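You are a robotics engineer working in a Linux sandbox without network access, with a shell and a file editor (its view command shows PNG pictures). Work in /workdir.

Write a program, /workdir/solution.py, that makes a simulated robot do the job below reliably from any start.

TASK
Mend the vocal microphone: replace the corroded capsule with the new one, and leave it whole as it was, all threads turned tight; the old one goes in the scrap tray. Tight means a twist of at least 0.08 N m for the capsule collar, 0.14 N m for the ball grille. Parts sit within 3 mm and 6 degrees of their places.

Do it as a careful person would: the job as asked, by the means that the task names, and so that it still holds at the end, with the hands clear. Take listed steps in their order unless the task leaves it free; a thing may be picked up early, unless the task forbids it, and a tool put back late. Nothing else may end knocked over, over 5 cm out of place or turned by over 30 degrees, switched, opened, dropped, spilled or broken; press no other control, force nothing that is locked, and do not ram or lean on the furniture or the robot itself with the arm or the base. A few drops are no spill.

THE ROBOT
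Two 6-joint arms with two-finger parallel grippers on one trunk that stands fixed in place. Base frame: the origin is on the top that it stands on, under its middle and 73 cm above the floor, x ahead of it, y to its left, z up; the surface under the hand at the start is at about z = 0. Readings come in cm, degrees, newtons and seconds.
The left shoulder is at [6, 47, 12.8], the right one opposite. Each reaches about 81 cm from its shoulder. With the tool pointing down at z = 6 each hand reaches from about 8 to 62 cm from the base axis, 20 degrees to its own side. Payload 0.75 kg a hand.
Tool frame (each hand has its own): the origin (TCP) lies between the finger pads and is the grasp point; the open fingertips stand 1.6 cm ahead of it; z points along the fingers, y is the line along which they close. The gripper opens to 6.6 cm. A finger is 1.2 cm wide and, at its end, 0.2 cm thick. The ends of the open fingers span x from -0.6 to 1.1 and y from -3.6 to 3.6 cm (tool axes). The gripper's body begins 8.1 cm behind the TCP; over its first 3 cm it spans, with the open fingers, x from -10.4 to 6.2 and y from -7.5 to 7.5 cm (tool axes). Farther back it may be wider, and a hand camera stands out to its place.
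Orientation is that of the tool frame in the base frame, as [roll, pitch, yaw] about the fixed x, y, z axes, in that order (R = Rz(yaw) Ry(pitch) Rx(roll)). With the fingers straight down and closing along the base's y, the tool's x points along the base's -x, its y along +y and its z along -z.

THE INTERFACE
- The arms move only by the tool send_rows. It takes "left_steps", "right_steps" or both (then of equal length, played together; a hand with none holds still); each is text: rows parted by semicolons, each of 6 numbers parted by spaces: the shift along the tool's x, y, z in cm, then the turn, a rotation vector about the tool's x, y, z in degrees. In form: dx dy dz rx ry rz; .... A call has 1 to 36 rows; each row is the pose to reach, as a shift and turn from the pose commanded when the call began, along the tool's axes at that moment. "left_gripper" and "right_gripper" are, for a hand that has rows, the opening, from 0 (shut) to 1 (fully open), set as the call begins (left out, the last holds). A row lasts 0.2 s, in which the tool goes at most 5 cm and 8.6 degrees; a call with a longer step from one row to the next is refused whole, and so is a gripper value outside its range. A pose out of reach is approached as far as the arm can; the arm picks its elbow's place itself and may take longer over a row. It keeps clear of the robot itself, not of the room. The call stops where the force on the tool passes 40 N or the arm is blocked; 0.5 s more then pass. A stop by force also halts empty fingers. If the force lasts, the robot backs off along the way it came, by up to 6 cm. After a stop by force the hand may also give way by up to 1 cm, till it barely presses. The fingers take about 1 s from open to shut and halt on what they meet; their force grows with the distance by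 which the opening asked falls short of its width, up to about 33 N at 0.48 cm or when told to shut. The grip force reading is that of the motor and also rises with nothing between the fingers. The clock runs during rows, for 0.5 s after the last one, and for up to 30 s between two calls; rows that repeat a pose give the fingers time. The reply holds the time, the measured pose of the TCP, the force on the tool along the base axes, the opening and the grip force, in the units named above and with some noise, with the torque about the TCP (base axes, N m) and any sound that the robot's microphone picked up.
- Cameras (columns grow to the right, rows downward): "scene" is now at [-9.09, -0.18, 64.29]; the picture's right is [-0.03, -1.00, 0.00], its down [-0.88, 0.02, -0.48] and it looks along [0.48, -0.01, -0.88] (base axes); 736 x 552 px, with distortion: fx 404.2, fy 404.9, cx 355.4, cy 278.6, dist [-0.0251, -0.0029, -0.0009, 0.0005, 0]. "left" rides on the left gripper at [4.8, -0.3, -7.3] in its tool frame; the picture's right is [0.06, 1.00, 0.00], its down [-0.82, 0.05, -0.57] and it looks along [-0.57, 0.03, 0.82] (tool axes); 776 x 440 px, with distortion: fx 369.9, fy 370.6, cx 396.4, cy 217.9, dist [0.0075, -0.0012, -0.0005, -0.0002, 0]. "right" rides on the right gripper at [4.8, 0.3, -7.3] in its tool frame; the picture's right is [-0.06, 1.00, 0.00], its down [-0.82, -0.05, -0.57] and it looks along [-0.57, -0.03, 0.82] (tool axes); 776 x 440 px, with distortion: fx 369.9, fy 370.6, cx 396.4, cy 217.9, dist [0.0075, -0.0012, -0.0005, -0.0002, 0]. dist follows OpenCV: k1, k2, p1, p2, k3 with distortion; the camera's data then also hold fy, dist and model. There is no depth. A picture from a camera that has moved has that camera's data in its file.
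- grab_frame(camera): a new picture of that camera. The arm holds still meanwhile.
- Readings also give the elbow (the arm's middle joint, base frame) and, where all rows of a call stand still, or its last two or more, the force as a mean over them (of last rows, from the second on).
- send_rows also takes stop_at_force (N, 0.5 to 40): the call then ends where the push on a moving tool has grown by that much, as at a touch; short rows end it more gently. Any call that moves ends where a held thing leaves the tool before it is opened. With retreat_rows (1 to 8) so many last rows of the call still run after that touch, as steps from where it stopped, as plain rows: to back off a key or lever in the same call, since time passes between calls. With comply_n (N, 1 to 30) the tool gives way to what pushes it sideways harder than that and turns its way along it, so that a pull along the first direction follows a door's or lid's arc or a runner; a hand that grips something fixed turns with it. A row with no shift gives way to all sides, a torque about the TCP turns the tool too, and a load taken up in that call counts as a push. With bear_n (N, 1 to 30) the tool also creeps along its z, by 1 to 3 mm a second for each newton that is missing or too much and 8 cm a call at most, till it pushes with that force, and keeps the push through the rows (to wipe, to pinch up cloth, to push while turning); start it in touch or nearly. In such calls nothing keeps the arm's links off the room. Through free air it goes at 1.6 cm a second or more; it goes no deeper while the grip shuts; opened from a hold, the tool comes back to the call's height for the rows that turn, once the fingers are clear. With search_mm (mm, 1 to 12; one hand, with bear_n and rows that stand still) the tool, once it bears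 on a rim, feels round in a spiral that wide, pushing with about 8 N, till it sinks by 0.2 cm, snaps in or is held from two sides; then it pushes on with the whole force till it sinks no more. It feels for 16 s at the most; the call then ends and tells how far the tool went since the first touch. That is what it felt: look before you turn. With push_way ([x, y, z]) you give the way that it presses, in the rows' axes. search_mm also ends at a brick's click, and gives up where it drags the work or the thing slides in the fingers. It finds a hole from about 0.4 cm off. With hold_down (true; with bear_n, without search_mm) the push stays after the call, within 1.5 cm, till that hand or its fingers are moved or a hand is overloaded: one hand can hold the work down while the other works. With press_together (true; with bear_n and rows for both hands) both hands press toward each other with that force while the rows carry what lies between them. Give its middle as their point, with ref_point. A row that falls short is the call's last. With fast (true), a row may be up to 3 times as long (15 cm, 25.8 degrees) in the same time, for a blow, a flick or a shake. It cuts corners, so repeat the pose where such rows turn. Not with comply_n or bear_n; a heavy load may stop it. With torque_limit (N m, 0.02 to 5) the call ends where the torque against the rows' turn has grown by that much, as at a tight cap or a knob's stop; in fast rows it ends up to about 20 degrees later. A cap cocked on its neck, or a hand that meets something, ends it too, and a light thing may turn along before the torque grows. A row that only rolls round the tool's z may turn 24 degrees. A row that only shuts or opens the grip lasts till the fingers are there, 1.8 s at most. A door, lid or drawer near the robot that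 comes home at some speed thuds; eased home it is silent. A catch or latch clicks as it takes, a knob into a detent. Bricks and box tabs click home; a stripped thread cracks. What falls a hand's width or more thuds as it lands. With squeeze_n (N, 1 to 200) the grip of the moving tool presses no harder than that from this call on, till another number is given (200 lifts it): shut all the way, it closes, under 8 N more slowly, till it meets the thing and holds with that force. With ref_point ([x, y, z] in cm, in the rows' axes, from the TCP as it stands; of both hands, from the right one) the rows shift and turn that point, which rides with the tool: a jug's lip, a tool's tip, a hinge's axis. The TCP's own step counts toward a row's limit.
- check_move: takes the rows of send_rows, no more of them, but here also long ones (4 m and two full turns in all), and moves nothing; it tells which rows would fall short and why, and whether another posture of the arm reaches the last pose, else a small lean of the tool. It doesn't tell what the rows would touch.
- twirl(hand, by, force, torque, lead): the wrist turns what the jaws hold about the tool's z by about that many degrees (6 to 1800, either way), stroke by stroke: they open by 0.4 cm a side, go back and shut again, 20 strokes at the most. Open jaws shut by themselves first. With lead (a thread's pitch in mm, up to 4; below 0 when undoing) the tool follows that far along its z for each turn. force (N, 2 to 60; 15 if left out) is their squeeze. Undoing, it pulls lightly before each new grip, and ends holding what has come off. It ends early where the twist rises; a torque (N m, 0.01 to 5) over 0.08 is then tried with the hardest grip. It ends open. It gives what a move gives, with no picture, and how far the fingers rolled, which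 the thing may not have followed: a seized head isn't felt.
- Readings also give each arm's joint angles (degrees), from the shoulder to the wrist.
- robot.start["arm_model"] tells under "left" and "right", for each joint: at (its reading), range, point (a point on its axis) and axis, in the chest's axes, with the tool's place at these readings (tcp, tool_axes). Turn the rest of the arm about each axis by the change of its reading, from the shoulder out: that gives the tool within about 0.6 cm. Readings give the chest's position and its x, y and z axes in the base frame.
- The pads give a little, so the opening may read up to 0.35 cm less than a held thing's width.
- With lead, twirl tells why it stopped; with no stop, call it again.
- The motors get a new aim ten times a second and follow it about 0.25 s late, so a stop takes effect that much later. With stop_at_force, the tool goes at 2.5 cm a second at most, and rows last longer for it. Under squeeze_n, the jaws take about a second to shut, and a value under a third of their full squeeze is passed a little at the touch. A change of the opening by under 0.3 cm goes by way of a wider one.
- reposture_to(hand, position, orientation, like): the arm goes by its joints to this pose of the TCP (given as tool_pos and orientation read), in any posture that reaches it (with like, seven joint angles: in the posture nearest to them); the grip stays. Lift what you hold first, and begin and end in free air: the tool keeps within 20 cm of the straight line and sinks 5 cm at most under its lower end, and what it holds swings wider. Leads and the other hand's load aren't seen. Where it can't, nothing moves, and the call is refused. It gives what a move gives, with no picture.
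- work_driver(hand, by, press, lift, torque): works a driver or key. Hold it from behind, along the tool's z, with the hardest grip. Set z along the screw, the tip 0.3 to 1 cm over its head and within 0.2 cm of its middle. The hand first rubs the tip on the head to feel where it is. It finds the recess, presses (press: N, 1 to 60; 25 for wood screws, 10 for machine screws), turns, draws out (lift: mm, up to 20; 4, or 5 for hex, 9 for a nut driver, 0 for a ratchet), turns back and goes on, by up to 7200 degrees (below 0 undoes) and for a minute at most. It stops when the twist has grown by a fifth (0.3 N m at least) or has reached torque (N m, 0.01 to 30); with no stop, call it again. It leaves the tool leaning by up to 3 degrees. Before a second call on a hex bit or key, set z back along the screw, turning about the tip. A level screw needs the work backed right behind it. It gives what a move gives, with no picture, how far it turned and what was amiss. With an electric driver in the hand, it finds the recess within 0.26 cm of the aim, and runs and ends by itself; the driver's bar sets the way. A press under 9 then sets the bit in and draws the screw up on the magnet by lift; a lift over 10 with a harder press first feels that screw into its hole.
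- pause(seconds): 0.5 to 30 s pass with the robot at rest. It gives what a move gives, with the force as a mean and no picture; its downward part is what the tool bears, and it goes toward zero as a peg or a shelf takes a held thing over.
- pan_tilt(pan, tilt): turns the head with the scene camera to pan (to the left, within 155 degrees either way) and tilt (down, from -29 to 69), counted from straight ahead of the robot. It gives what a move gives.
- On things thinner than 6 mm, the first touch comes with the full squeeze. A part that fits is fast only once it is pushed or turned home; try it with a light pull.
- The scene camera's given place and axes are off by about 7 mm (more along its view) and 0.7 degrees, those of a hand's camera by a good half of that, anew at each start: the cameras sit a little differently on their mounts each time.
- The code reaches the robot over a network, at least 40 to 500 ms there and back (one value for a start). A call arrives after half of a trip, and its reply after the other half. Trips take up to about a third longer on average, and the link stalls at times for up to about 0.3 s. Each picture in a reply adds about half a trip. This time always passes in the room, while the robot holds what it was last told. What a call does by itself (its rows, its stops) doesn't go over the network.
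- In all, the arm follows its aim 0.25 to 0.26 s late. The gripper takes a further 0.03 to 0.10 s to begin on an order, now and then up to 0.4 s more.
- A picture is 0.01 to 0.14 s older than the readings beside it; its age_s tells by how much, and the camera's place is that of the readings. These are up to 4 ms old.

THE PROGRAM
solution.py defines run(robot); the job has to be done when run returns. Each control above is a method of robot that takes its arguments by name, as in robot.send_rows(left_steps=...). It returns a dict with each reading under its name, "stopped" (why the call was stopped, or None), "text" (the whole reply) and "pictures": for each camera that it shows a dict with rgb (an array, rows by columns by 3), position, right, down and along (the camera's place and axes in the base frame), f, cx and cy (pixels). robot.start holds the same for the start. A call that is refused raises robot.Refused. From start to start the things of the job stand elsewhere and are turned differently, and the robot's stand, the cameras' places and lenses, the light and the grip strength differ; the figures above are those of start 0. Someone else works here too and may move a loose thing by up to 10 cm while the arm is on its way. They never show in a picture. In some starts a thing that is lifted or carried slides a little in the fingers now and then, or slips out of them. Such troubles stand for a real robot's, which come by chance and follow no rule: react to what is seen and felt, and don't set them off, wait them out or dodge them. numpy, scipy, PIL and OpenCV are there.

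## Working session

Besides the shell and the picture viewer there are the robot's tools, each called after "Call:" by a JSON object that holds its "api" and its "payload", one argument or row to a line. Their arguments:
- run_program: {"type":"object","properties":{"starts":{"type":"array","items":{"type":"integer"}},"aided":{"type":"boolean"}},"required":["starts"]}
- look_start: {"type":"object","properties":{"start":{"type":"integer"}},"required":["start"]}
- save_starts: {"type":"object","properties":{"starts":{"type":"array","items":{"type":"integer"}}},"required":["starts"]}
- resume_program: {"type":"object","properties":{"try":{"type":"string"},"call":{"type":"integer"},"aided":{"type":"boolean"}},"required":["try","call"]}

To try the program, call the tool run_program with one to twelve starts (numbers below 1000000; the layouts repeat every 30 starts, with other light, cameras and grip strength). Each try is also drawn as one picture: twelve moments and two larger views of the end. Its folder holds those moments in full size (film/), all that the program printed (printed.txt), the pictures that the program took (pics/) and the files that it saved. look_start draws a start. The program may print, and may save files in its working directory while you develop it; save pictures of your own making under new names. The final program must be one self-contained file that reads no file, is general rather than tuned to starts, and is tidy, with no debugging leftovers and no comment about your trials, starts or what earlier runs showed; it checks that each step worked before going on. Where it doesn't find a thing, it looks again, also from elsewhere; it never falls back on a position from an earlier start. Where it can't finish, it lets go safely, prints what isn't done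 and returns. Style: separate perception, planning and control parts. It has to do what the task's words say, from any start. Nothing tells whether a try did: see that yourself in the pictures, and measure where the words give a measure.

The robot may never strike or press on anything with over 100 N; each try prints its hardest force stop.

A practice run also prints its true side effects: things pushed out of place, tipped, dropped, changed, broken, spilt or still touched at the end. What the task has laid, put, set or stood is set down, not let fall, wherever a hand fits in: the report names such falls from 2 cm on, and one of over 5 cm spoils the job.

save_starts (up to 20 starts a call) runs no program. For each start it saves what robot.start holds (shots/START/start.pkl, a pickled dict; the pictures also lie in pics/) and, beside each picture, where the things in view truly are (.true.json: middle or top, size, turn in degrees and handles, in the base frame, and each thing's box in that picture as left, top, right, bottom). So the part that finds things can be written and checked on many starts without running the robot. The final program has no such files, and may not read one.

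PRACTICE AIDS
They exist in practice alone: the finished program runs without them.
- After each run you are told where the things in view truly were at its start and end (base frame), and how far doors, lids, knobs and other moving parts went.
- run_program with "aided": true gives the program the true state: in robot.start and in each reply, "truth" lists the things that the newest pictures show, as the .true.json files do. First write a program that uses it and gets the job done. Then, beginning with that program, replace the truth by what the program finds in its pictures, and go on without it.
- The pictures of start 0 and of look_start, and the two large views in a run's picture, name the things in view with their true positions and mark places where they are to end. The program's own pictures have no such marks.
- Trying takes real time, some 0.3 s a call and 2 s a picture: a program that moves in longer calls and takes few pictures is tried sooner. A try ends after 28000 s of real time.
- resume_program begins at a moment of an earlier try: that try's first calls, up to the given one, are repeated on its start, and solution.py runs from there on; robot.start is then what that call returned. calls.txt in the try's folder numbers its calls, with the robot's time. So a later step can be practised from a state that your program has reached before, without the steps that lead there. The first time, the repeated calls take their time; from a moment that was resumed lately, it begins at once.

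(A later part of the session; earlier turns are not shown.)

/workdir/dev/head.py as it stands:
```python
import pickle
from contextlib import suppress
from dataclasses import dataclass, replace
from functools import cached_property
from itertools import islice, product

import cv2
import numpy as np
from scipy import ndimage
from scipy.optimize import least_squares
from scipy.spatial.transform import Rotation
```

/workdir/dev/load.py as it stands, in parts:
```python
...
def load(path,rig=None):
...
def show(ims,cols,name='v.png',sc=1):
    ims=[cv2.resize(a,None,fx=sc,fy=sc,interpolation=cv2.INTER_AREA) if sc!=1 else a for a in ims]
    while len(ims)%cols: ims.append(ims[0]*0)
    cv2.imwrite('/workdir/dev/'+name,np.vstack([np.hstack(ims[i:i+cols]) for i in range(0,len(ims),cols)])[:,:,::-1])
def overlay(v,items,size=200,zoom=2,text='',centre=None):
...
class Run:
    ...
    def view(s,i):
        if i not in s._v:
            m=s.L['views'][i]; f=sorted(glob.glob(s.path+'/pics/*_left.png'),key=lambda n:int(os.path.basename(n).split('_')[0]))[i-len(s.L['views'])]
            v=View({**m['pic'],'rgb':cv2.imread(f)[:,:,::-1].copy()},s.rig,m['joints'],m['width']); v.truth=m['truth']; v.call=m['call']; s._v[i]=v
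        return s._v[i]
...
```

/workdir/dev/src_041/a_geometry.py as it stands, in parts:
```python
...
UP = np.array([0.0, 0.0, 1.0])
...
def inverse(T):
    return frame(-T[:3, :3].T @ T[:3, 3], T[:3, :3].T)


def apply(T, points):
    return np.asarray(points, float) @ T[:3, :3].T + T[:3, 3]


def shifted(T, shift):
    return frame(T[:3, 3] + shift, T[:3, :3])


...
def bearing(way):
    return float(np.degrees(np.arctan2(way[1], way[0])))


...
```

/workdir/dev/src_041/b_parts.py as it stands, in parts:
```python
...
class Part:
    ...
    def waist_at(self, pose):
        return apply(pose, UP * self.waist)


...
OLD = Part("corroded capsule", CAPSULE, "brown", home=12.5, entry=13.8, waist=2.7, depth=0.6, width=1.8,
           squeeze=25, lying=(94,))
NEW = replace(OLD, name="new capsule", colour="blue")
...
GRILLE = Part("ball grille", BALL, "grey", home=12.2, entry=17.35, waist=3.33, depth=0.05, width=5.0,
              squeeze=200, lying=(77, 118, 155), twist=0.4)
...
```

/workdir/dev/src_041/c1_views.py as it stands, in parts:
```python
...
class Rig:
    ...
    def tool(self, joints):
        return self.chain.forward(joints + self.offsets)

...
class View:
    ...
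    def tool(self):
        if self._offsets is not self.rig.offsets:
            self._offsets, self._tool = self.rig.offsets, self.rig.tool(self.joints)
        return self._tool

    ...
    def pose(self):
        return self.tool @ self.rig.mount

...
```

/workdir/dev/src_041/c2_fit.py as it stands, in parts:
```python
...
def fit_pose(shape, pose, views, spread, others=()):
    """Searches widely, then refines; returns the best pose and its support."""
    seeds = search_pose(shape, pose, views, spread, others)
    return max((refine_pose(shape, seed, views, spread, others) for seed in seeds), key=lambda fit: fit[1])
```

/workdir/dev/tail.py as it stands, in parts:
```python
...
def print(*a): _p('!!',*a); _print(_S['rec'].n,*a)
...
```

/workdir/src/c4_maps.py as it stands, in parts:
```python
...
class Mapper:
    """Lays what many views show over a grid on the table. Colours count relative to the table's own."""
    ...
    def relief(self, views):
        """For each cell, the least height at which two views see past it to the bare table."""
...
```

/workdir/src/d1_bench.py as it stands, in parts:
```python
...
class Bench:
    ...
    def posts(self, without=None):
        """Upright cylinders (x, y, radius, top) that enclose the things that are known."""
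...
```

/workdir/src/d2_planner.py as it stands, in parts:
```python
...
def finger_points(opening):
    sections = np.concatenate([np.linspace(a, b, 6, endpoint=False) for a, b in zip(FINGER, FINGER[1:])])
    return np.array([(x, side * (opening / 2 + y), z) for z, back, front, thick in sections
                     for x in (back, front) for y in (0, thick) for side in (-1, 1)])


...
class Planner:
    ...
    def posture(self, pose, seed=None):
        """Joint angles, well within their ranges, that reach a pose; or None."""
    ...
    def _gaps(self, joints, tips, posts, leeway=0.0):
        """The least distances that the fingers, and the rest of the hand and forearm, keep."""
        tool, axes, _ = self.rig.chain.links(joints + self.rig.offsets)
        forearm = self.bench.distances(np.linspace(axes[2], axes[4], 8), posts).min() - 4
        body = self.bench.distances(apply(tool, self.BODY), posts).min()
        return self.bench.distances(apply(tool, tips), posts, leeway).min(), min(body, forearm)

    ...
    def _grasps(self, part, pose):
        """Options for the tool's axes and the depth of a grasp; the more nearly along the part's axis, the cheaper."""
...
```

```bash
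cd /workdir && for s in 616 617; do echo "=== $s"; head -1 runs/049_start$s/printed.txt; grep -n "mic \[" runs/049_start$s/trace.txt | cut -c1-200; awk '/DROP \(.grille/{c++} c>=1' runs/049_start$s/trace.txt | cut -c1-170 | grep -v -e " roll " -e "settle" -e "find_handle" -e twists | head -60; done
```

```text
=== 616
108 PLAN [('filter', 'raised', 0), ('grille', 'over', 1), ('corroded', 'raised', 0)]
2:  30 mic [18.62 -0.77] errors [-0.35 -0.16  4.33  0.33 -2.34  0.17  0.21  0.78 -0.45  0.13  0.15] tray [ 10.87 -12.67] stand [array([16. , 12.5])] new [22.5 -2. ]
 664   !! DROP ('grille', 'over', 1) [18.98 -0.39 23.07]
 664 !! Setback: dropped on purpose
 664 recover
 665 fitting -> 45 0.1s
 665 fit grille 45
 665  slide_on 45 [-0.  0.]
 667   find_held grille [ 1.69 -0.08  4.88]z[-0.34  0.02 -0.94] sup 0.37 err[-0.01 -0.77  0.08] tilt 21/31 1.0s
 667 !! Setback: the ball grille didn't slide on
 667 recover
 668 park grille@[ 0.37 -0.07  3.28]z[ 0.01 -0.   -1.  ]
 668  parking -> [24. 18.  0.]z[0. 0. 1.] 0.1s
 668  set_down [24. 18.  0.]z[0. 0. 1.]
 670   find_held grille [ 1.19 -0.11  4.95]z[-0.16  0.02 -0.99] sup 0.28 err[ 0.03 -0.13  0.25] tilt 10/31 1.1s
 673    creep 7.12->3.98 False err [-0.11  0.05  1.8 ] F [-0.3  0.2  9.3] n 2
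 677    creep 5.78->8.28 True err [-0.05  0.06  0.03] F [-0.9 -0.7  0.3] n 4
 677 !! Setback: something is in the way of the ball grille
 677 recover
 678 park grille@[ 0.37 -0.07  3.28]z[ 0.01 -0.   -1.  ]
 678  parking -> [ 8. 18.  0.]z[0. 0. 1.] 0.1s
 678  set_down [ 8. 18.  0.]z[0. 0. 1.]
 680   find_held grille [ 1.05 -0.19  5.29]z[-0.2   0.03 -0.98] sup 0.33 err[-0.16 -0.5  -0.11] tilt 12/32 1.1s
 684    creep 7.34->3.98 False err [ 0.08 -0.19  1.71] F [-0.3  1.2 14.2] n 3
 688    creep 5.69->8.28 True err [ 0.07 -0.01 -0.1 ] F [ 0.9 -0.3 -0.3] n 4
 688 !! Setback: something is in the way of the ball grille
 688 recover
 689 park grille@[ 0.37 -0.07  3.28]z[ 0.01 -0.   -1.  ]
 689  parking -> [25.  9.  0.]z[0. 0. 1.] 0.1s
 689  set_down [25.  9.  0.]z[0. 0. 1.]
 691   find_held grille [-1.63 -0.1   3.25]z[ 0.67 -0.05 -0.74] sup 0.20 err[-0.15 -0.06  1.16] tilt 42/33 1.1s
 695    creep 7.51->3.98 False err [-0.04 -0.05  1.75] F [-0.6 -0.1 14.3] n 3
 699    creep 5.73->8.28 True err [-0.03  0.05  0.01] F [ 0.7 -1.5  0.3] n 4
 699 !! Setback: something is in the way of the ball grille
 699 recover
 700 park grille@[ 0.37 -0.07  3.28]z[ 0.01 -0.   -1.  ]
 700  parking -> [16. 24.  0.]z[0. 0. 1.] 0.1s
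 700  set_down [16. 24.  0.]z[0. 0. 1.]
 702   find_held grille [2.8  0.09 4.44]z[-0.47 -0.03 -0.88] sup 0.23 err[-0.34  0.19  0.8 ] tilt 29/36 0.7s
 706    creep 7.44->3.98 False err [ 0.25 -0.54  2.09] F [ 0.7 -0.2 20.5] n 3
 710    creep 6.07->8.28 True err [ 0.   -0.    0.07] F [ 0.2  0.  -0.2] n 4
 710 !! Setback: something is in the way of the ball grille
 710 recover
 711 park grille@[ 0.37 -0.07  3.28]z[ 0.01 -0.   -1.  ]
 711  parking -> [-2. 19.  0.]z[0. 0. 1.] 0.1s
 711  set_down [-2. 19.  0.]z[0. 0. 1.]
 713   find_held grille [ 2.25 -0.37  4.29]z[-0.18  0.06 -0.98] sup 0.25 err[-0.07  0.43  1.18] tilt 11/39 1.2s
 717    creep 7.43->3.98 False err [-0.06 -0.6   1.94] F [-0.5 -3.  18.2] n 3
 721    creep 5.91->8.28 True err [-0.01 -0.06  0.02] F [-0.7 -1.  -0.4] n 4
 721 !! Setback: something is in the way of the ball grille
 721 recover
 722 park grille@[ 0.37 -0.07  3.28]z[ 0.01 -0.   -1.  ]
 722  parking -> [ 7. 28.  0.]z[0. 0. 1.] 0.5s
 722  set_down [ 7. 28.  0.]z[0. 0. 1.]
 724   find_held grille [-1.09 -0.13  3.92]z[ 0.54 -0.05 -0.84] sup 0.20 err[-0.37 -0.93  1.14] tilt 33/40 0.9s
 728    creep 7.44->3.98 False err [-0.08 -0.61  1.97] F [-2.6 -0.1 20.8] n 3
 732    creep 5.95->8.28 True err [-0.07  0.01  0.02] F [ 0.5  0.2 -0.5] n 4
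 732 !! Setback: something is in the way of the ball grille
 732 recover
 733 park grille@[ 0.37 -0.07  3.28]z[ 0.01 -0.   -1.  ]
 733  parking -> [23. 31.  0.]z[0. 0. 1.] 0.2s
 733  set_down [23. 31.  0.]z[0. 0. 1.]
=== 617
100 PLAN [('corroded', 'mid', 0), ('grille', 'mid', 1), ('corroded', 'raised', 0)]
2:  30 mic [19.44 10.48] errors [ 0.14  0.72 -3.55  2.64  1.03  0.1  -0.32  0.62 -0.23 -0.45 -0.36] tray [18.25 -5.  ] stand [array([ 9. , 20.5])] new [ 9. 12.]
 694   !! DROP ('grille', 'mid', 1) [22.42 17.69 21.48]
 694 !! Setback: dropped on purpose
 694 recover
 697 find grille
 697  _inspect grille [22.41 17.66]
 704   find_resting grille [19.76 16.42  2.51]z[ 0.02 -1.    0.08] sup 0.19 err[-15.89 -10.67  -0.16] tilt 85/146 25.7s
 711  _inspect grille [-10.5  15.5]
 718   find_resting grille [-16.13  15.82   4.7 ]z[ 0.54  0.   -0.84] sup 0.16 err[-50.26  -8.35  -0.68] tilt 148/146 25.5s
 718  _inspect grille [36. 21.]
 724   find_resting grille [33.43 25.43  5.11]z[ 0.54 -0.1  -0.84] sup 0.61 err[-0.69  0.98 -0.24] tilt 147/146 25.6s
 724 take grille
 724  pick grille [33.43 25.43  5.11]z[ 0.54 -0.1  -0.84]
 726   find_again grille [33.44 25.42  5.11]z[ 0.54 -0.1  -0.84] sup 0.56 err[-0.68  0.97 -0.25] tilt 147/146 0.3s
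 736    creep 6.61->3.28 True err [-0.01  0.08  0.02] F [-2.8  4.   1.3] n 7
 741    creep 3.33->4.53 True err [-0.02  0.02  0.04] F [ 1.1 -1.8 -3.2] n 3
 742   find_held grille [-0.54  0.16 -2.35]z[ 0.26 -0.07  0.96] sup 0.55 err[-0.64  0.93 -0.12] tilt 147/147 0.9s
 742 park grille@[-0.54  0.16 -2.35]z[ 0.26 -0.07  0.96]
 742  parking -> [24.47 25.55  4.09]z[-0.44 -0.76 -0.47] 5.0s
 742  set_down [24.47 25.55  4.09]z[-0.44 -0.76 -0.47]
 742 !! Setback: there is no clear way
 742 recover
 743 park grille@[-0.54  0.16 -2.35]z[ 0.26 -0.07  0.96]
 743  parking -> [25.08 20.92  4.09]z[-0.62  0.62 -0.47] 5.6s
 743  set_down [25.08 20.92  4.09]z[-0.62  0.62 -0.47]
 743 !! Setback: there is no clear way
 743 recover
 744 park grille@[-0.54  0.16 -2.35]z[ 0.26 -0.07  0.96]
 744  parking -> [23.   25.94  4.09]z[-0.   -0.88 -0.47] 5.3s
 744  set_down [23.   25.94  4.09]z[-0.   -0.88 -0.47]
 744 !! Setback: there is no clear way
 744 recover
 745 park grille@[-0.54  0.16 -2.35]z[ 0.26 -0.07  0.96]
 745  parking -> [24.47 25.55  4.09]z[-0.44 -0.76 -0.47] 5.4s
 745  set_down [24.47 25.55  4.09]z[-0.44 -0.76 -0.47]
 745 !! Setback: there is no clear way
 745 recover
 746 park grille@[-0.54  0.16 -2.35]z[ 0.26 -0.07  0.96]
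 746  parking -> [25.08 20.92  4.09]z[-0.62  0.62 -0.47] 5.8s
 746  set_down [25.08 20.92  4.09]z[-0.62  0.62 -0.47]
 746 !! Setback: there is no clear way
 746 recover
 747 park grille@[-0.54  0.16 -2.35]z[ 0.26 -0.07  0.96]
 747  parking -> [23.   25.94  4.09]z[-0.   -0.88 -0.47] 5.4s
 747  set_down [23.   25.94  4.09]z[-0.   -0.88 -0.47]
 747 !! Setback: there is no clear way
 747 recover
 748 park grille@[-0.54  0.16 -2.35]z[ 0.26 -0.07  0.96]
 748  parking -> [24.47 25.55  4.09]z[-0.44 -0.76 -0.47] 6.8s
 748  set_down [24.47 25.55  4.09]z[-0.44 -0.76 -0.47]
 748 !! Setback: there is no clear way
 748 recover
 749 park grille@[-0.54  0.16 -2.35]z[ 0.26 -0.07  0.96]
 749  parking -> [25.08 20.92  4.09]z[-0.62  0.62 -0.47] 5.5s
 749  set_down [25.08 20.92  4.09]z[-0.62  0.62 -0.47]
 749 !! Setback: there is no clear way
 749 recover
 750 park grille@[-0.54  0.16 -2.35]z[ 0.26 -0.07  0.96]
 750  parking -> [23.   25.94  4.09]z[-0.   -0.88 -0.47] 4.4s
 750  set_down [23.   25.94  4.09]z[-0.   -0.88 -0.47]
 750 !! Setback: there is no clear way
```

```bash
cd /workdir && ls runs/049_start615 runs/049_start615/film; awk '/DROP \(.corroded/{c++} c>=1' runs/049_start615/trace.txt | cut -c1-150 | head -22; cat dev/strip.py; cat > dev/lastpics.py <<'E'
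import sys,glob,os,cv2,numpy as np
ims=[]
for a in sys.argv[2:]:
    r,*idx=a.split(':'); fs=sorted(glob.glob(f'/workdir/runs/{r}/pics/*_left.png'),key=lambda n:int(os.path.basename(n).split('_')[0]))
    for i in idx:
        im=cv2.imread(fs[int(i)]); cv2.putText(im,r+' '+os.path.basename(fs[int(i)]),(5,20),0,.6,(0,255,255),2); ims.append(im)
while len(ims)%2: ims.append(ims[0]*0)
cv2.imwrite(sys.argv[1],np.vstack([np.hstack(ims[i:i+2]) for i in range(0,len(ims),2)]))
E
python3 dev/lastpics.py dev/v.png 049_start615:-1:-2 049_start621:-1:-2 049_start617:-1 049_start618:-2
```

```text
runs/049_start615:
calls.txt
ck.pkl
film
film.png
log.pkl
pics
printed.txt
solution.py
trace.txt

runs/049_start615/film:
00_0s.png
01_55s.png
02_127s.png
03_200s.png
04_313s.png
05_477s.png
06_682s.png
07_898s.png
08_1114s.png
09_1382s.png
10_1704s.png
11_2049s.png
 338   !! DROP ('corroded', 'raised', 0) [13.84  4.02 19.6 ]
 338 !! Setback: dropped on purpose
 338 recover
 347   creep 19.68->25.68 True err [-0.02 -0.01  0.17] F [-1.3  6.9 -3. ] n 7
 349 find corroded
 353  find_on_microphone corroded [14.36  4.71 12.61]z[-0.08  0.13  0.99] sup 0.23 err[ 5.9  -0.17 13.56] tilt 9/95 0.8s
 361  _inspect corroded [9. 5.]
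 368   find_resting corroded [6.69 4.06 1.12]z[ 0.88  0.46 -0.06] sup 0.54 err[ 0.13 -0.15  0.01] tilt 93/95 4.2s
 368 find_tray
 372 take corroded
 372  find_tray
 376  pick corroded [6.69 4.06 1.12]z[ 0.88  0.46 -0.06]
 376 !! Setback: the corroded capsule can't be reached
 376 recover
 379 find corroded
 379  _inspect corroded [9.08 5.31]
 385   find_resting corroded [6.66 4.07 1.22]z[ 0.88  0.47 -0.07] sup 0.53 err[ 0.1  -0.15  0.07] tilt 94/95 5.0s
 385 find_tray
 389 take corroded
 389  find_tray
 393  pick corroded [6.66 4.07 1.22]z[ 0.88  0.47 -0.07]
 393 !! Setback: the corroded capsule can't be reached
import sys,glob,json,os,cv2,numpy as np
ims=[]
for spec in sys.argv[2:]:
    r,a,b=spec.split(':'); r='runs/'+r
    P=sorted(glob.glob(r+'/pics/*_left.png'),key=lambda n:int(os.path.basename(n).split('_')[0]))
    g=[int(l.split()[0]) for l in open(r+'/calls.txt') if 'grab_frame' in l]; P=P[-len(g):]
    for f,n in zip(P,g):
        if int(a)<=n<=int(b):
            im=cv2.resize(cv2.imread(f),(388,220),interpolation=cv2.INTER_AREA); cv2.putText(im,f'{r[-4:]} c{n}',(3,14),0,.5,(0,255,255),1); ims.append(im)
while len(ims)%4: ims.append(ims[0]*0)
cv2.imwrite(sys.argv[1],np.vstack([np.hstack(ims[i:i+4]) for i in range(0,len(ims),4)]))
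```

View /workdir/dev/v.png

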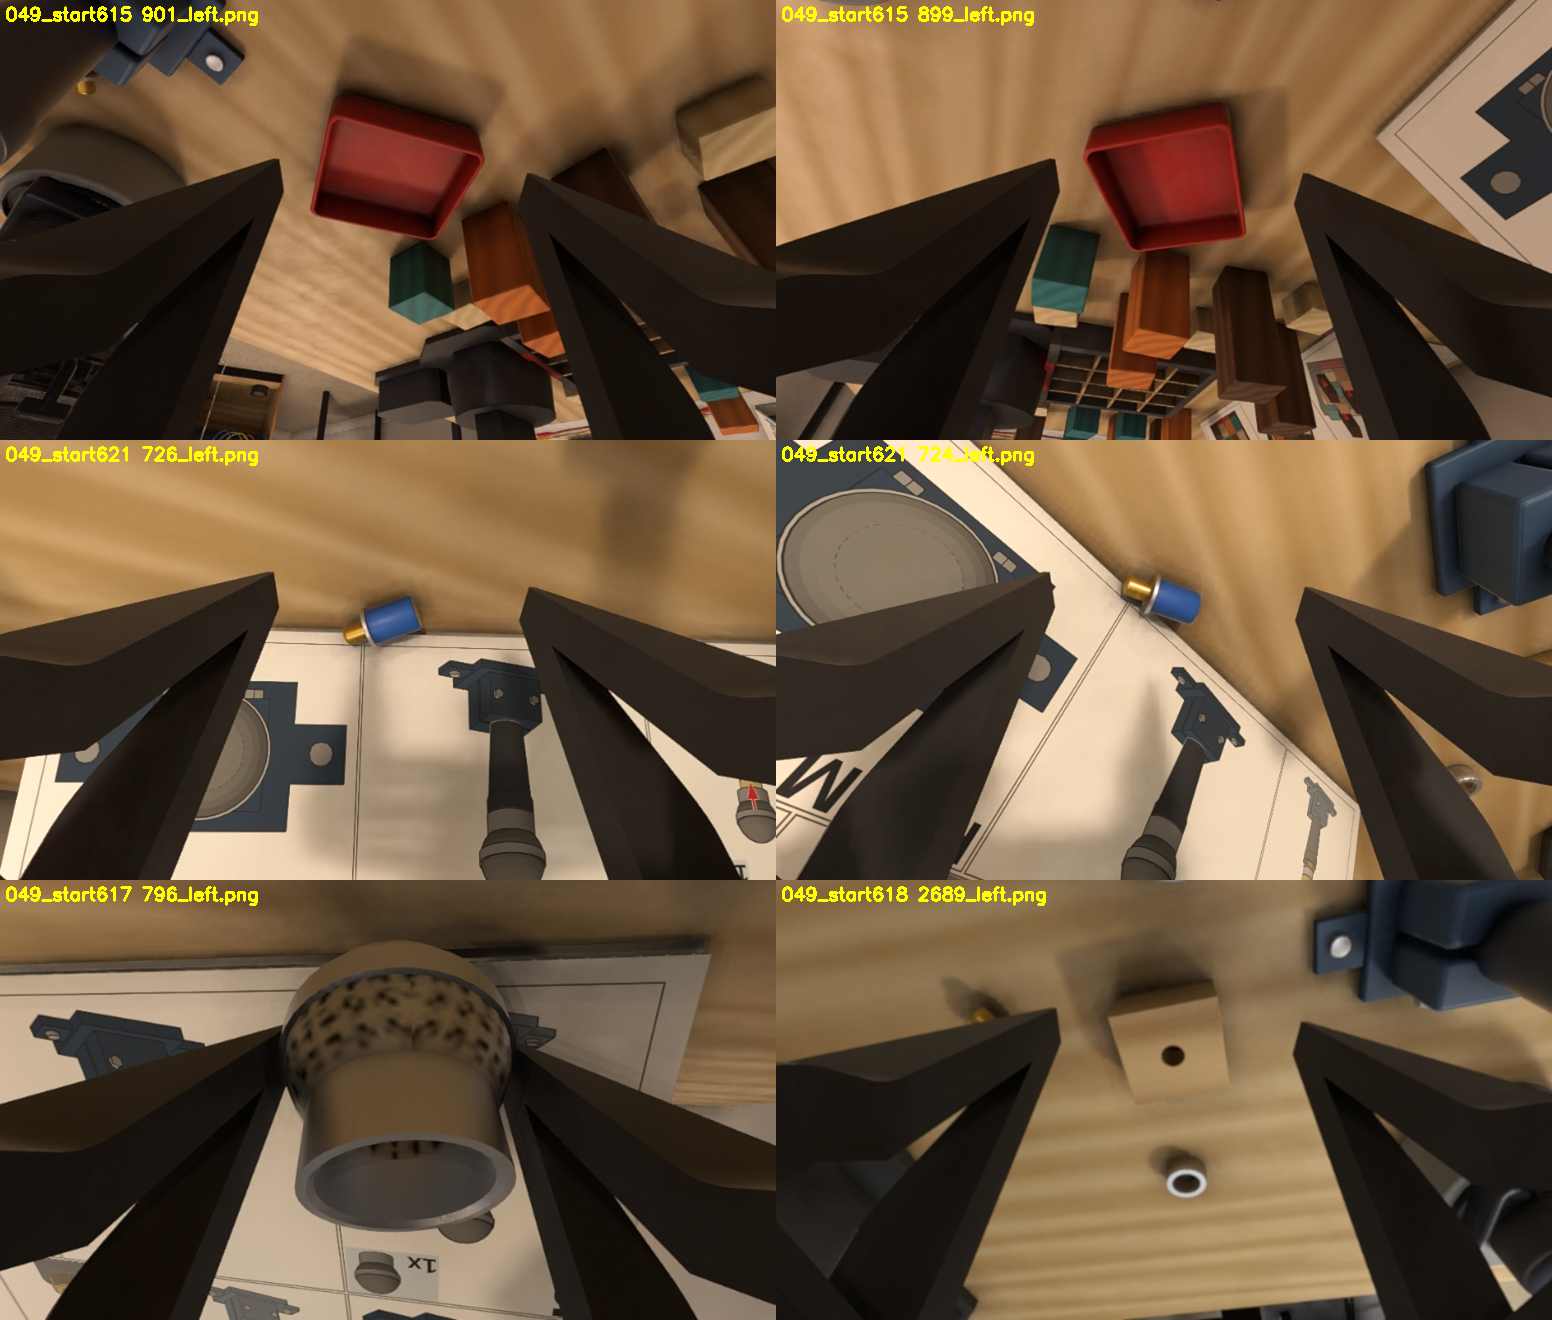

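```bash
cd /workdir && cat > dev/ck.py <<'E'
exec(open('/workdir/dev/load.py').read())
import io,zlib,__main__
class _Un(pickle.Unpickler):
    def persistent_load(s,p): return None if p[0] in ('robot','reply') else globals()[p[1]]
    def find_class(s,m,n): return globals()[n] if n in globals() and not m.startswith(('numpy','scipy','builtins')) else super().find_class(m,n)
def ck(run,n):
    C=pickle.load(open(f'/workdir/runs/{run}/ck.pkl','rb')); n=max(k for k in C if k<=n)
    return _Un(io.BytesIO(zlib.decompress(C[n]))).load()[0]
E
cat > dev/t_a.py <<'E'
exec(open('/workdir/dev/ck.py').read())
d=ck('049_start621',434); b=d['bench']; P=d['planner']; pose=b.poses[NEW]; w=NEW.waist_at(pose); print(w)
i,j=((w[:2]-Mapper.GRID[0,0])/.5).astype(int); print(b.relief[i-6:i+24:2,j-24:j+25:4])
def rep(P,part,pose):
    out=[]
    for cost,poses,(axes,depth) in P._grasps(part,pose):
        tips=finger_points(part.width+1); posts=P.bench.posts(part); g=[]
        for p in poses:
            q=P.posture(p); g.append((-9,-9) if q is None else P._gaps(q,tips,posts,2.5))
        g=np.array(g); out.append((min(g[:,0].min()/.25,g[:,1].min()/2),bearing(axes[:,1])-90,axes[:,2].round(2),depth,g.round(2).ravel()))
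    for o in sorted(out,key=lambda o:-o[0])[:6]: print(o)
rep(P,NEW,pose)
d=ck('049_start615',376); print(d['bench'].mic); rep(d['planner'],OLD,d['bench'].poses[OLD])
d=ck('049_start617',743); P=d['planner']; h=d['hand']; a=d['arm']; b=d['bench']; print(a.pose)
w=a.pose[:3,3]; i,j=((w[:2]-Mapper.GRID[0,0])/.5).astype(int); print(b.relief[i-6:i+24:2,j-24:j+25:4])
tips=np.r_[finger_points(5),h.load.points]
for dz in range(0,20,2):
    q=P.posture(shifted(a.pose,UP*dz),a.joints); print(dz,None if q is None else P._gaps(q,tips,b.posts()))
E
python3 dev/t_a.py
```

```text
[35.56  7.25  0.94]
[[ 0.    0.    0.    0.    0.    0.    0.    0.    0.    0.    0.    0.    0.  ]
 [ 0.    0.    0.    0.    0.    0.    0.    0.    0.    0.    0.    0.    0.  ]
 [ 0.    0.    0.    0.    0.    0.    0.    0.    0.    0.    0.    7.75  8.5 ]
 [ 0.    0.    0.    0.    0.    0.    0.    0.    0.    7.75  8.06  9.12 10.  ]
 [ 0.    0.    0.    0.    0.    0.    0.    0.    7.75  8.68  9.37 10.35 11.37]
 [ 0.    0.    0.    0.    0.    0.    7.75  8.5   9.25 10.09 10.82 11.74 12.71]
 [ 0.    0.    0.    0.    7.75  8.5   9.25 10.   10.75 11.56 12.3  13.18 14.12]
 [ 0.    0.    7.75  8.06  9.12  9.7  10.75 11.37 12.25 13.05 13.79 14.65 15.55]
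 [ 0.    8.06  8.68  9.37 10.35 11.04 12.03 12.71 13.71 14.39 15.28 16.06 17.01]
 [ 8.5   9.37 10.09 10.82 11.74 12.46 13.41 14.12 15.08 15.78 16.75 17.45 18.42]
 [10.   10.82 11.56 12.3  13.18 13.91 14.83 15.55 16.49 17.2  18.15 18.86 19.82]
 [11.5  12.3  13.05 13.79 14.65 15.39 16.28 17.01 17.92 18.64 19.57 20.29 21.23]
 [13.   13.71 14.54 15.28 16.06 16.86 16.75 17.01 19.37 20.1  21.01 21.74 22.66]
 [14.39 15.08 16.03 16.75 17.45 18.35 14.   19.95 20.79 21.56 22.46 23.19 24.1 ]
 [15.78 16.49 17.45 18.15 18.86 19.82 20.52 21.43 22.19 23.03 23.85 24.65 25.52]]
(np.float64(-1.9999999999999996), -44.99999999999999, array([ 0.42, -0.42, -0.81]), 0.6, array([-0.39, -0.5 ,  1.01,  1.15, -0.5 ,  0.19]))
(np.float64(-2.0), -59.999999999999986, array([ 0.29, -0.51, -0.81]), 1.2, array([-0.5 , -0.5 ,  0.44, -0.06, -0.5 , -0.5 ]))
(np.float64(-2.0), -59.999999999999986, array([ 0.25, -0.43, -0.87]), 1.0, array([-0.5 , -0.5 ,  0.28,  0.07, -0.5 , -0.5 ]))
(np.float64(-2.0), -59.999999999999986, array([ 0.25, -0.43, -0.87]), 1.2, array([-0.5 , -0.5 ,  0.33,  0.24, -0.5 , -0.5 ]))
(np.float64(-2.0), -59.999999999999986, array([ 0.2 , -0.35, -0.91]), 0.6, array([-0.5 , -0.5 , -0.05,  0.32, -0.5 , -0.5 ]))
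(np.float64(-2.0), -59.999999999999986, array([ 0.2 , -0.35, -0.91]), 1.0, array([-0.5 , -0.5 ,  0.06,  0.51, -0.5 , -0.5 ]))
[13.83  4.64]
(np.float64(-0.0703993109977542), 15.000000000000014, array([ 0.1 ,  0.03, -0.99]), 1.0, array([ 0.32, -0.14,  2.09,  0.06,  0.88,  0.61]))
(np.float64(-0.07393314139694357), 27.634274566692596, array([ 0.09,  0.05, -0.99]), 1.2, array([ 0.07, -0.15,  1.71,  0.  ,  0.58,  0.62]))
(np.float64(-0.07571250105440042), 15.000000000000014, array([ 0.1 ,  0.03, -0.99]), 1.2, array([ 0.46, -0.15,  2.19,  0.04,  0.95,  0.59]))
(np.float64(-0.12621456508922702), 27.634274566692596, array([ 0.09,  0.05, -0.99]), 1.0, array([ 0.05, -0.25,  1.68,  0.02,  0.47,  0.64]))
(np.float64(-0.32401116024006793), 15.000000000000014, array([ 0.1 ,  0.03, -0.99]), 0.6, array([-0.08, -0.35,  1.85,  0.1 ,  0.73,  0.65]))
(np.float64(-0.325117710072945), 27.634274566692596, array([ 0.09,  0.05, -0.99]), 0.6, array([-0.08, -0.65,  1.49,  0.06,  0.41,  0.68]))
[[-0.67  0.    0.75 34.85]
 [-0.    1.   -0.01 24.97]
 [-0.75 -0.01 -0.67  4.77]
 [ 0.    0.    0.    1.  ]]
[[ 0.    0.    0.    0.    0.    0.    0.    0.    0.    0.    0.    0.    0.  ]
 [ 0.    0.    0.    0.    0.    0.    0.    0.    0.    0.    0.    0.    0.  ]
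 [ 0.    0.    0.    0.    0.    0.    0.    0.    0.    0.    0.    0.    0.  ]
 [ 0.    0.    0.    0.    0.    0.    0.    0.    0.    0.    0.    0.    0.  ]
 [ 0.    0.    0.    0.    0.    0.    0.    0.    0.    0.    0.    0.    0.  ]
 [ 0.    0.    0.    0.    0.    0.    0.    0.    7.75  8.06  6.    0.    0.  ]
 [ 0.    0.    0.    0.    0.    0.    7.75  8.5   9.12  9.37  8.5   0.    0.  ]
 [ 0.    0.    0.    7.75  7.75  8.5   9.25 10.   10.35 10.75  8.68  0.    0.  ]
 [ 0.    7.75  8.5   9.12  9.25 10.   10.75 11.37 11.74 12.03  9.25  0.    0.  ]
 [ 8.5   9.25 10.   10.35 10.75 11.5  12.25 12.71 13.18 12.25  9.25  0.    0.  ]
 [10.   10.75 11.37 11.74 12.25 13.   13.71 14.12 14.54 12.46  9.7   0.    0.  ]
 [11.5  12.03 12.71 13.18 13.75 14.39 15.08 15.55 15.78 13.   10.03  0.    0.  ]
 [13.   13.41 14.12 14.65 15.25 15.78 16.49 17.01 16.   13.   11.45  0.    0.  ]
 [14.39 14.83 15.55 16.12 16.75 17.2  17.92 18.35 16.12 13.18 12.47 12.47  0.  ]
 [15.78 16.28 17.01 17.61 18.25 18.64 19.37 19.37 16.49 13.84 13.84 13.84  0.  ]]
0 (np.float64(-0.28227201750283365), np.float64(4.7906581972749995))
2 (np.float64(-0.28227201734568297), np.float64(5.07684390270205))
4 (np.float64(-0.2822719288890383), np.float64(5.294526281103204))
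6 (np.float64(0.5079174682443981), np.float64(5.486075139511565))
8 (np.float64(1.3355397550529016), np.float64(5.894760673795876))
10 (np.float64(2.576524635353733), np.float64(6.478916544361098))
12 (np.float64(3.6527674201394142), np.float64(7.199344097275178))
14 (np.float64(4.714743076002396), np.float64(8.02365313460691))
16 (np.float64(5.759589277004263), np.float64(8.927097713704155))
18 (np.float64(6.89288949943457), np.float64(9.3350614901097))
```

```bash
cd /workdir && for d in runs/0[2-4]*_start*; do if [ -f $d/printed.txt ] && ! grep -q -e PLAN -e resumed $d/printed.txt; then echo $d; fi; done > /tmp/real.txt; wc -l /tmp/real.txt; for d in $(cat /tmp/real.txt); do grep -H -i -e "in the fingers" -e "left the" -e "leaves" -e "slipped" $d/printed.txt | cut -c1-220 | head -2; done
```

```text
89 /tmp/real.txt
runs/030_start17/printed.txt:1942 Setback: stopped in row 1 (left hand): the held thing left the tool; the commanded pose is now the measured one
runs/030_start17/printed.txt:2269 Setback: stopped in row 10 (left hand): the held thing left the tool; the commanded pose is now the measured one
runs/031_start17/printed.txt:384 Setback: stopped in row 1 (left hand): the held thing left the tool; the commanded pose is now the measured one
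runs/040_start324/printed.txt:410 Setback: stopped in row 1 (left hand): the held thing left the tool; the commanded pose is now the measured one
```

```bash
cd /workdir && cp -r src dev/src_049 && cat > dev/t_b.py <<'E'
exec(open('/workdir/dev/ck.py').read())
R=Run('/workdir/runs/049_start616'); d=ck('049_start616',668); L=d['hand'].load
fs=[f for f in R.fits if f['kind']=='find_held' and f['call']>660][:6]; ims=[]
for f in fs:
    v=R.view(f['views'][0]); print(f['call'],v.width,'true centre in tool',apply(inverse(v.tool),f['true'][0]),f['true'][1])
    for sp in ((1.2,.25,1.4,3,45,0),(1.8,.25,2.2,3,45,0),(1.8,.4,2.2,15,45,0),(1.8,.6,2.2,35,45,0)):
        p,s=fit_pose(GRILLE.shape,v.tool@L.hold,[v],sp); h=inverse(v.tool)@p; print('  ',sp,'%.2f'%s,h[:3,3],h[:3,2],apply(p,UP*2.93)-f['true'][0])
    ims.append(overlay(v,[(GRILLE.shape,p)],size=300,zoom=1.5))
show(ims,3)
E
python3 dev/t_b.py
```

```text
661 4.85 true centre in tool [ 0.84 -0.16  0.41] 0
   (1.2, 0.25, 1.4, 3, 45, 0) 0.72 [ 0.37 -0.07  3.28] [ 0.01 -0.   -1.  ] [ 0.09 -0.44  0.06]
   (1.8, 0.25, 2.2, 3, 45, 0) 0.72 [ 0.37 -0.07  3.28] [ 0.01 -0.   -1.  ] [ 0.09 -0.44  0.06]
   (1.8, 0.4, 2.2, 15, 45, 0) 0.72 [ 0.37 -0.07  3.28] [ 0.01 -0.   -1.  ] [ 0.09 -0.44  0.06]
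   (1.8, 0.6, 2.2, 35, 45, 0) 0.72 [ 0.37 -0.09  3.28] [ 0.01  0.   -1.  ] [ 0.09 -0.44  0.06]
667 4.79 true centre in tool [0.13 0.5  2.2 ] 31
   (1.2, 0.25, 1.4, 3, 45, 0) 0.37 [ 1.69 -0.08  4.88] [-0.34  0.02 -0.94] [-0.01 -0.77  0.08]
   (1.8, 0.25, 2.2, 3, 45, 0) 0.35 [ 0.62 -0.16  5.22] [-0.07  0.05 -1.  ] [ 0.15 -0.58 -0.09]
   (1.8, 0.4, 2.2, 15, 45, 0) 0.38 [ 0.16 -0.14  5.23] [ 0.07  0.05 -1.  ] [ 0.2  -0.52 -0.1 ]
   (1.8, 0.6, 2.2, 35, 45, 0) 0.36 [0.45 0.24 5.25] [-0.02 -0.06 -1.  ] [ 0.13 -0.51 -0.12]
670 4.79 true centre in tool [ 0.82 -0.13  2.31] 31
   (1.2, 0.25, 1.4, 3, 45, 0) 0.28 [ 1.19 -0.11  4.95] [-0.16  0.02 -0.99] [ 0.03 -0.13  0.25]
   (1.8, 0.25, 2.2, 3, 45, 0) 0.33 [ 0.32 -0.22  6.03] [-0.16  0.02 -0.99] [-0.5  -0.82 -0.83]
   (1.8, 0.4, 2.2, 15, 45, 0) 0.35 [ 0.81 -0.42  5.29] [-0.13  0.09 -0.99] [-0.19 -0.32 -0.09]
   (1.8, 0.6, 2.2, 35, 45, 0) 0.37 [ 1.06 -0.17  5.26] [-0.2   0.02 -0.98] [-0.15 -0.31 -0.08]
680 4.79 true centre in tool [0.97 0.06 2.31] 32
   (1.2, 0.25, 1.4, 3, 45, 0) 0.33 [ 1.05 -0.19  5.29] [-0.2   0.03 -0.98] [-0.16 -0.5  -0.11]
   (1.8, 0.25, 2.2, 3, 45, 0) 0.37 [0.87 0.13 5.37] [-0.17 -0.06 -0.98] [-0.1  -0.58 -0.18]
   (1.8, 0.4, 2.2, 15, 45, 0) 0.37 [0.86 0.19 5.37] [-0.16 -0.08 -0.98] [-0.1  -0.58 -0.18]
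   (1.8, 0.6, 2.2, 35, 45, 0) 0.32 [0.91 0.07 5.46] [-0.2  -0.06 -0.98] [-0.15 -0.65 -0.3 ]
691 4.79 true centre in tool [ 0.49 -0.28  2.24] 33
   (1.2, 0.25, 1.4, 3, 45, 0) 0.20 [-1.63 -0.1   3.25] [ 0.67 -0.05 -0.74] [-0.15 -0.06  1.16]
   (1.8, 0.25, 2.2, 3, 45, 0) 0.31 [ 0.92 -0.02  5.25] [-0.14 -0.02 -0.99] [ 0.05 -0.18 -0.12]
   (1.8, 0.4, 2.2, 15, 45, 0) 0.33 [0.81 0.34 5.34] [-0.14 -0.12 -0.98] [-0.02 -0.29 -0.22]
   (1.8, 0.6, 2.2, 35, 45, 0) 0.57 [0.87 1.66 4.72] [-0.11 -0.52 -0.85] [ 0.14 -0.38 -0.  ]
702 4.66 true centre in tool [1.06 0.21 2.66] 36
   (1.2, 0.25, 1.4, 3, 45, 0) 0.23 [2.8  0.09 4.44] [-0.47 -0.03 -0.88] [-0.34  0.19  0.8 ]
   (1.8, 0.25, 2.2, 3, 45, 0) 0.32 [0.99 0.26 5.6 ] [-0.12 -0.08 -0.99] [ 0.07 -0.46 -0.05]
   (1.8, 0.4, 2.2, 15, 45, 0) 0.31 [1.13 0.39 5.57] [-0.16 -0.11 -0.98] [ 0.08 -0.42 -0.05]
   (1.8, 0.6, 2.2, 35, 45, 0) 0.60 [1.03 1.85 5.  ] [-0.12 -0.58 -0.81] [ 0.15 -0.35  0.02]
```

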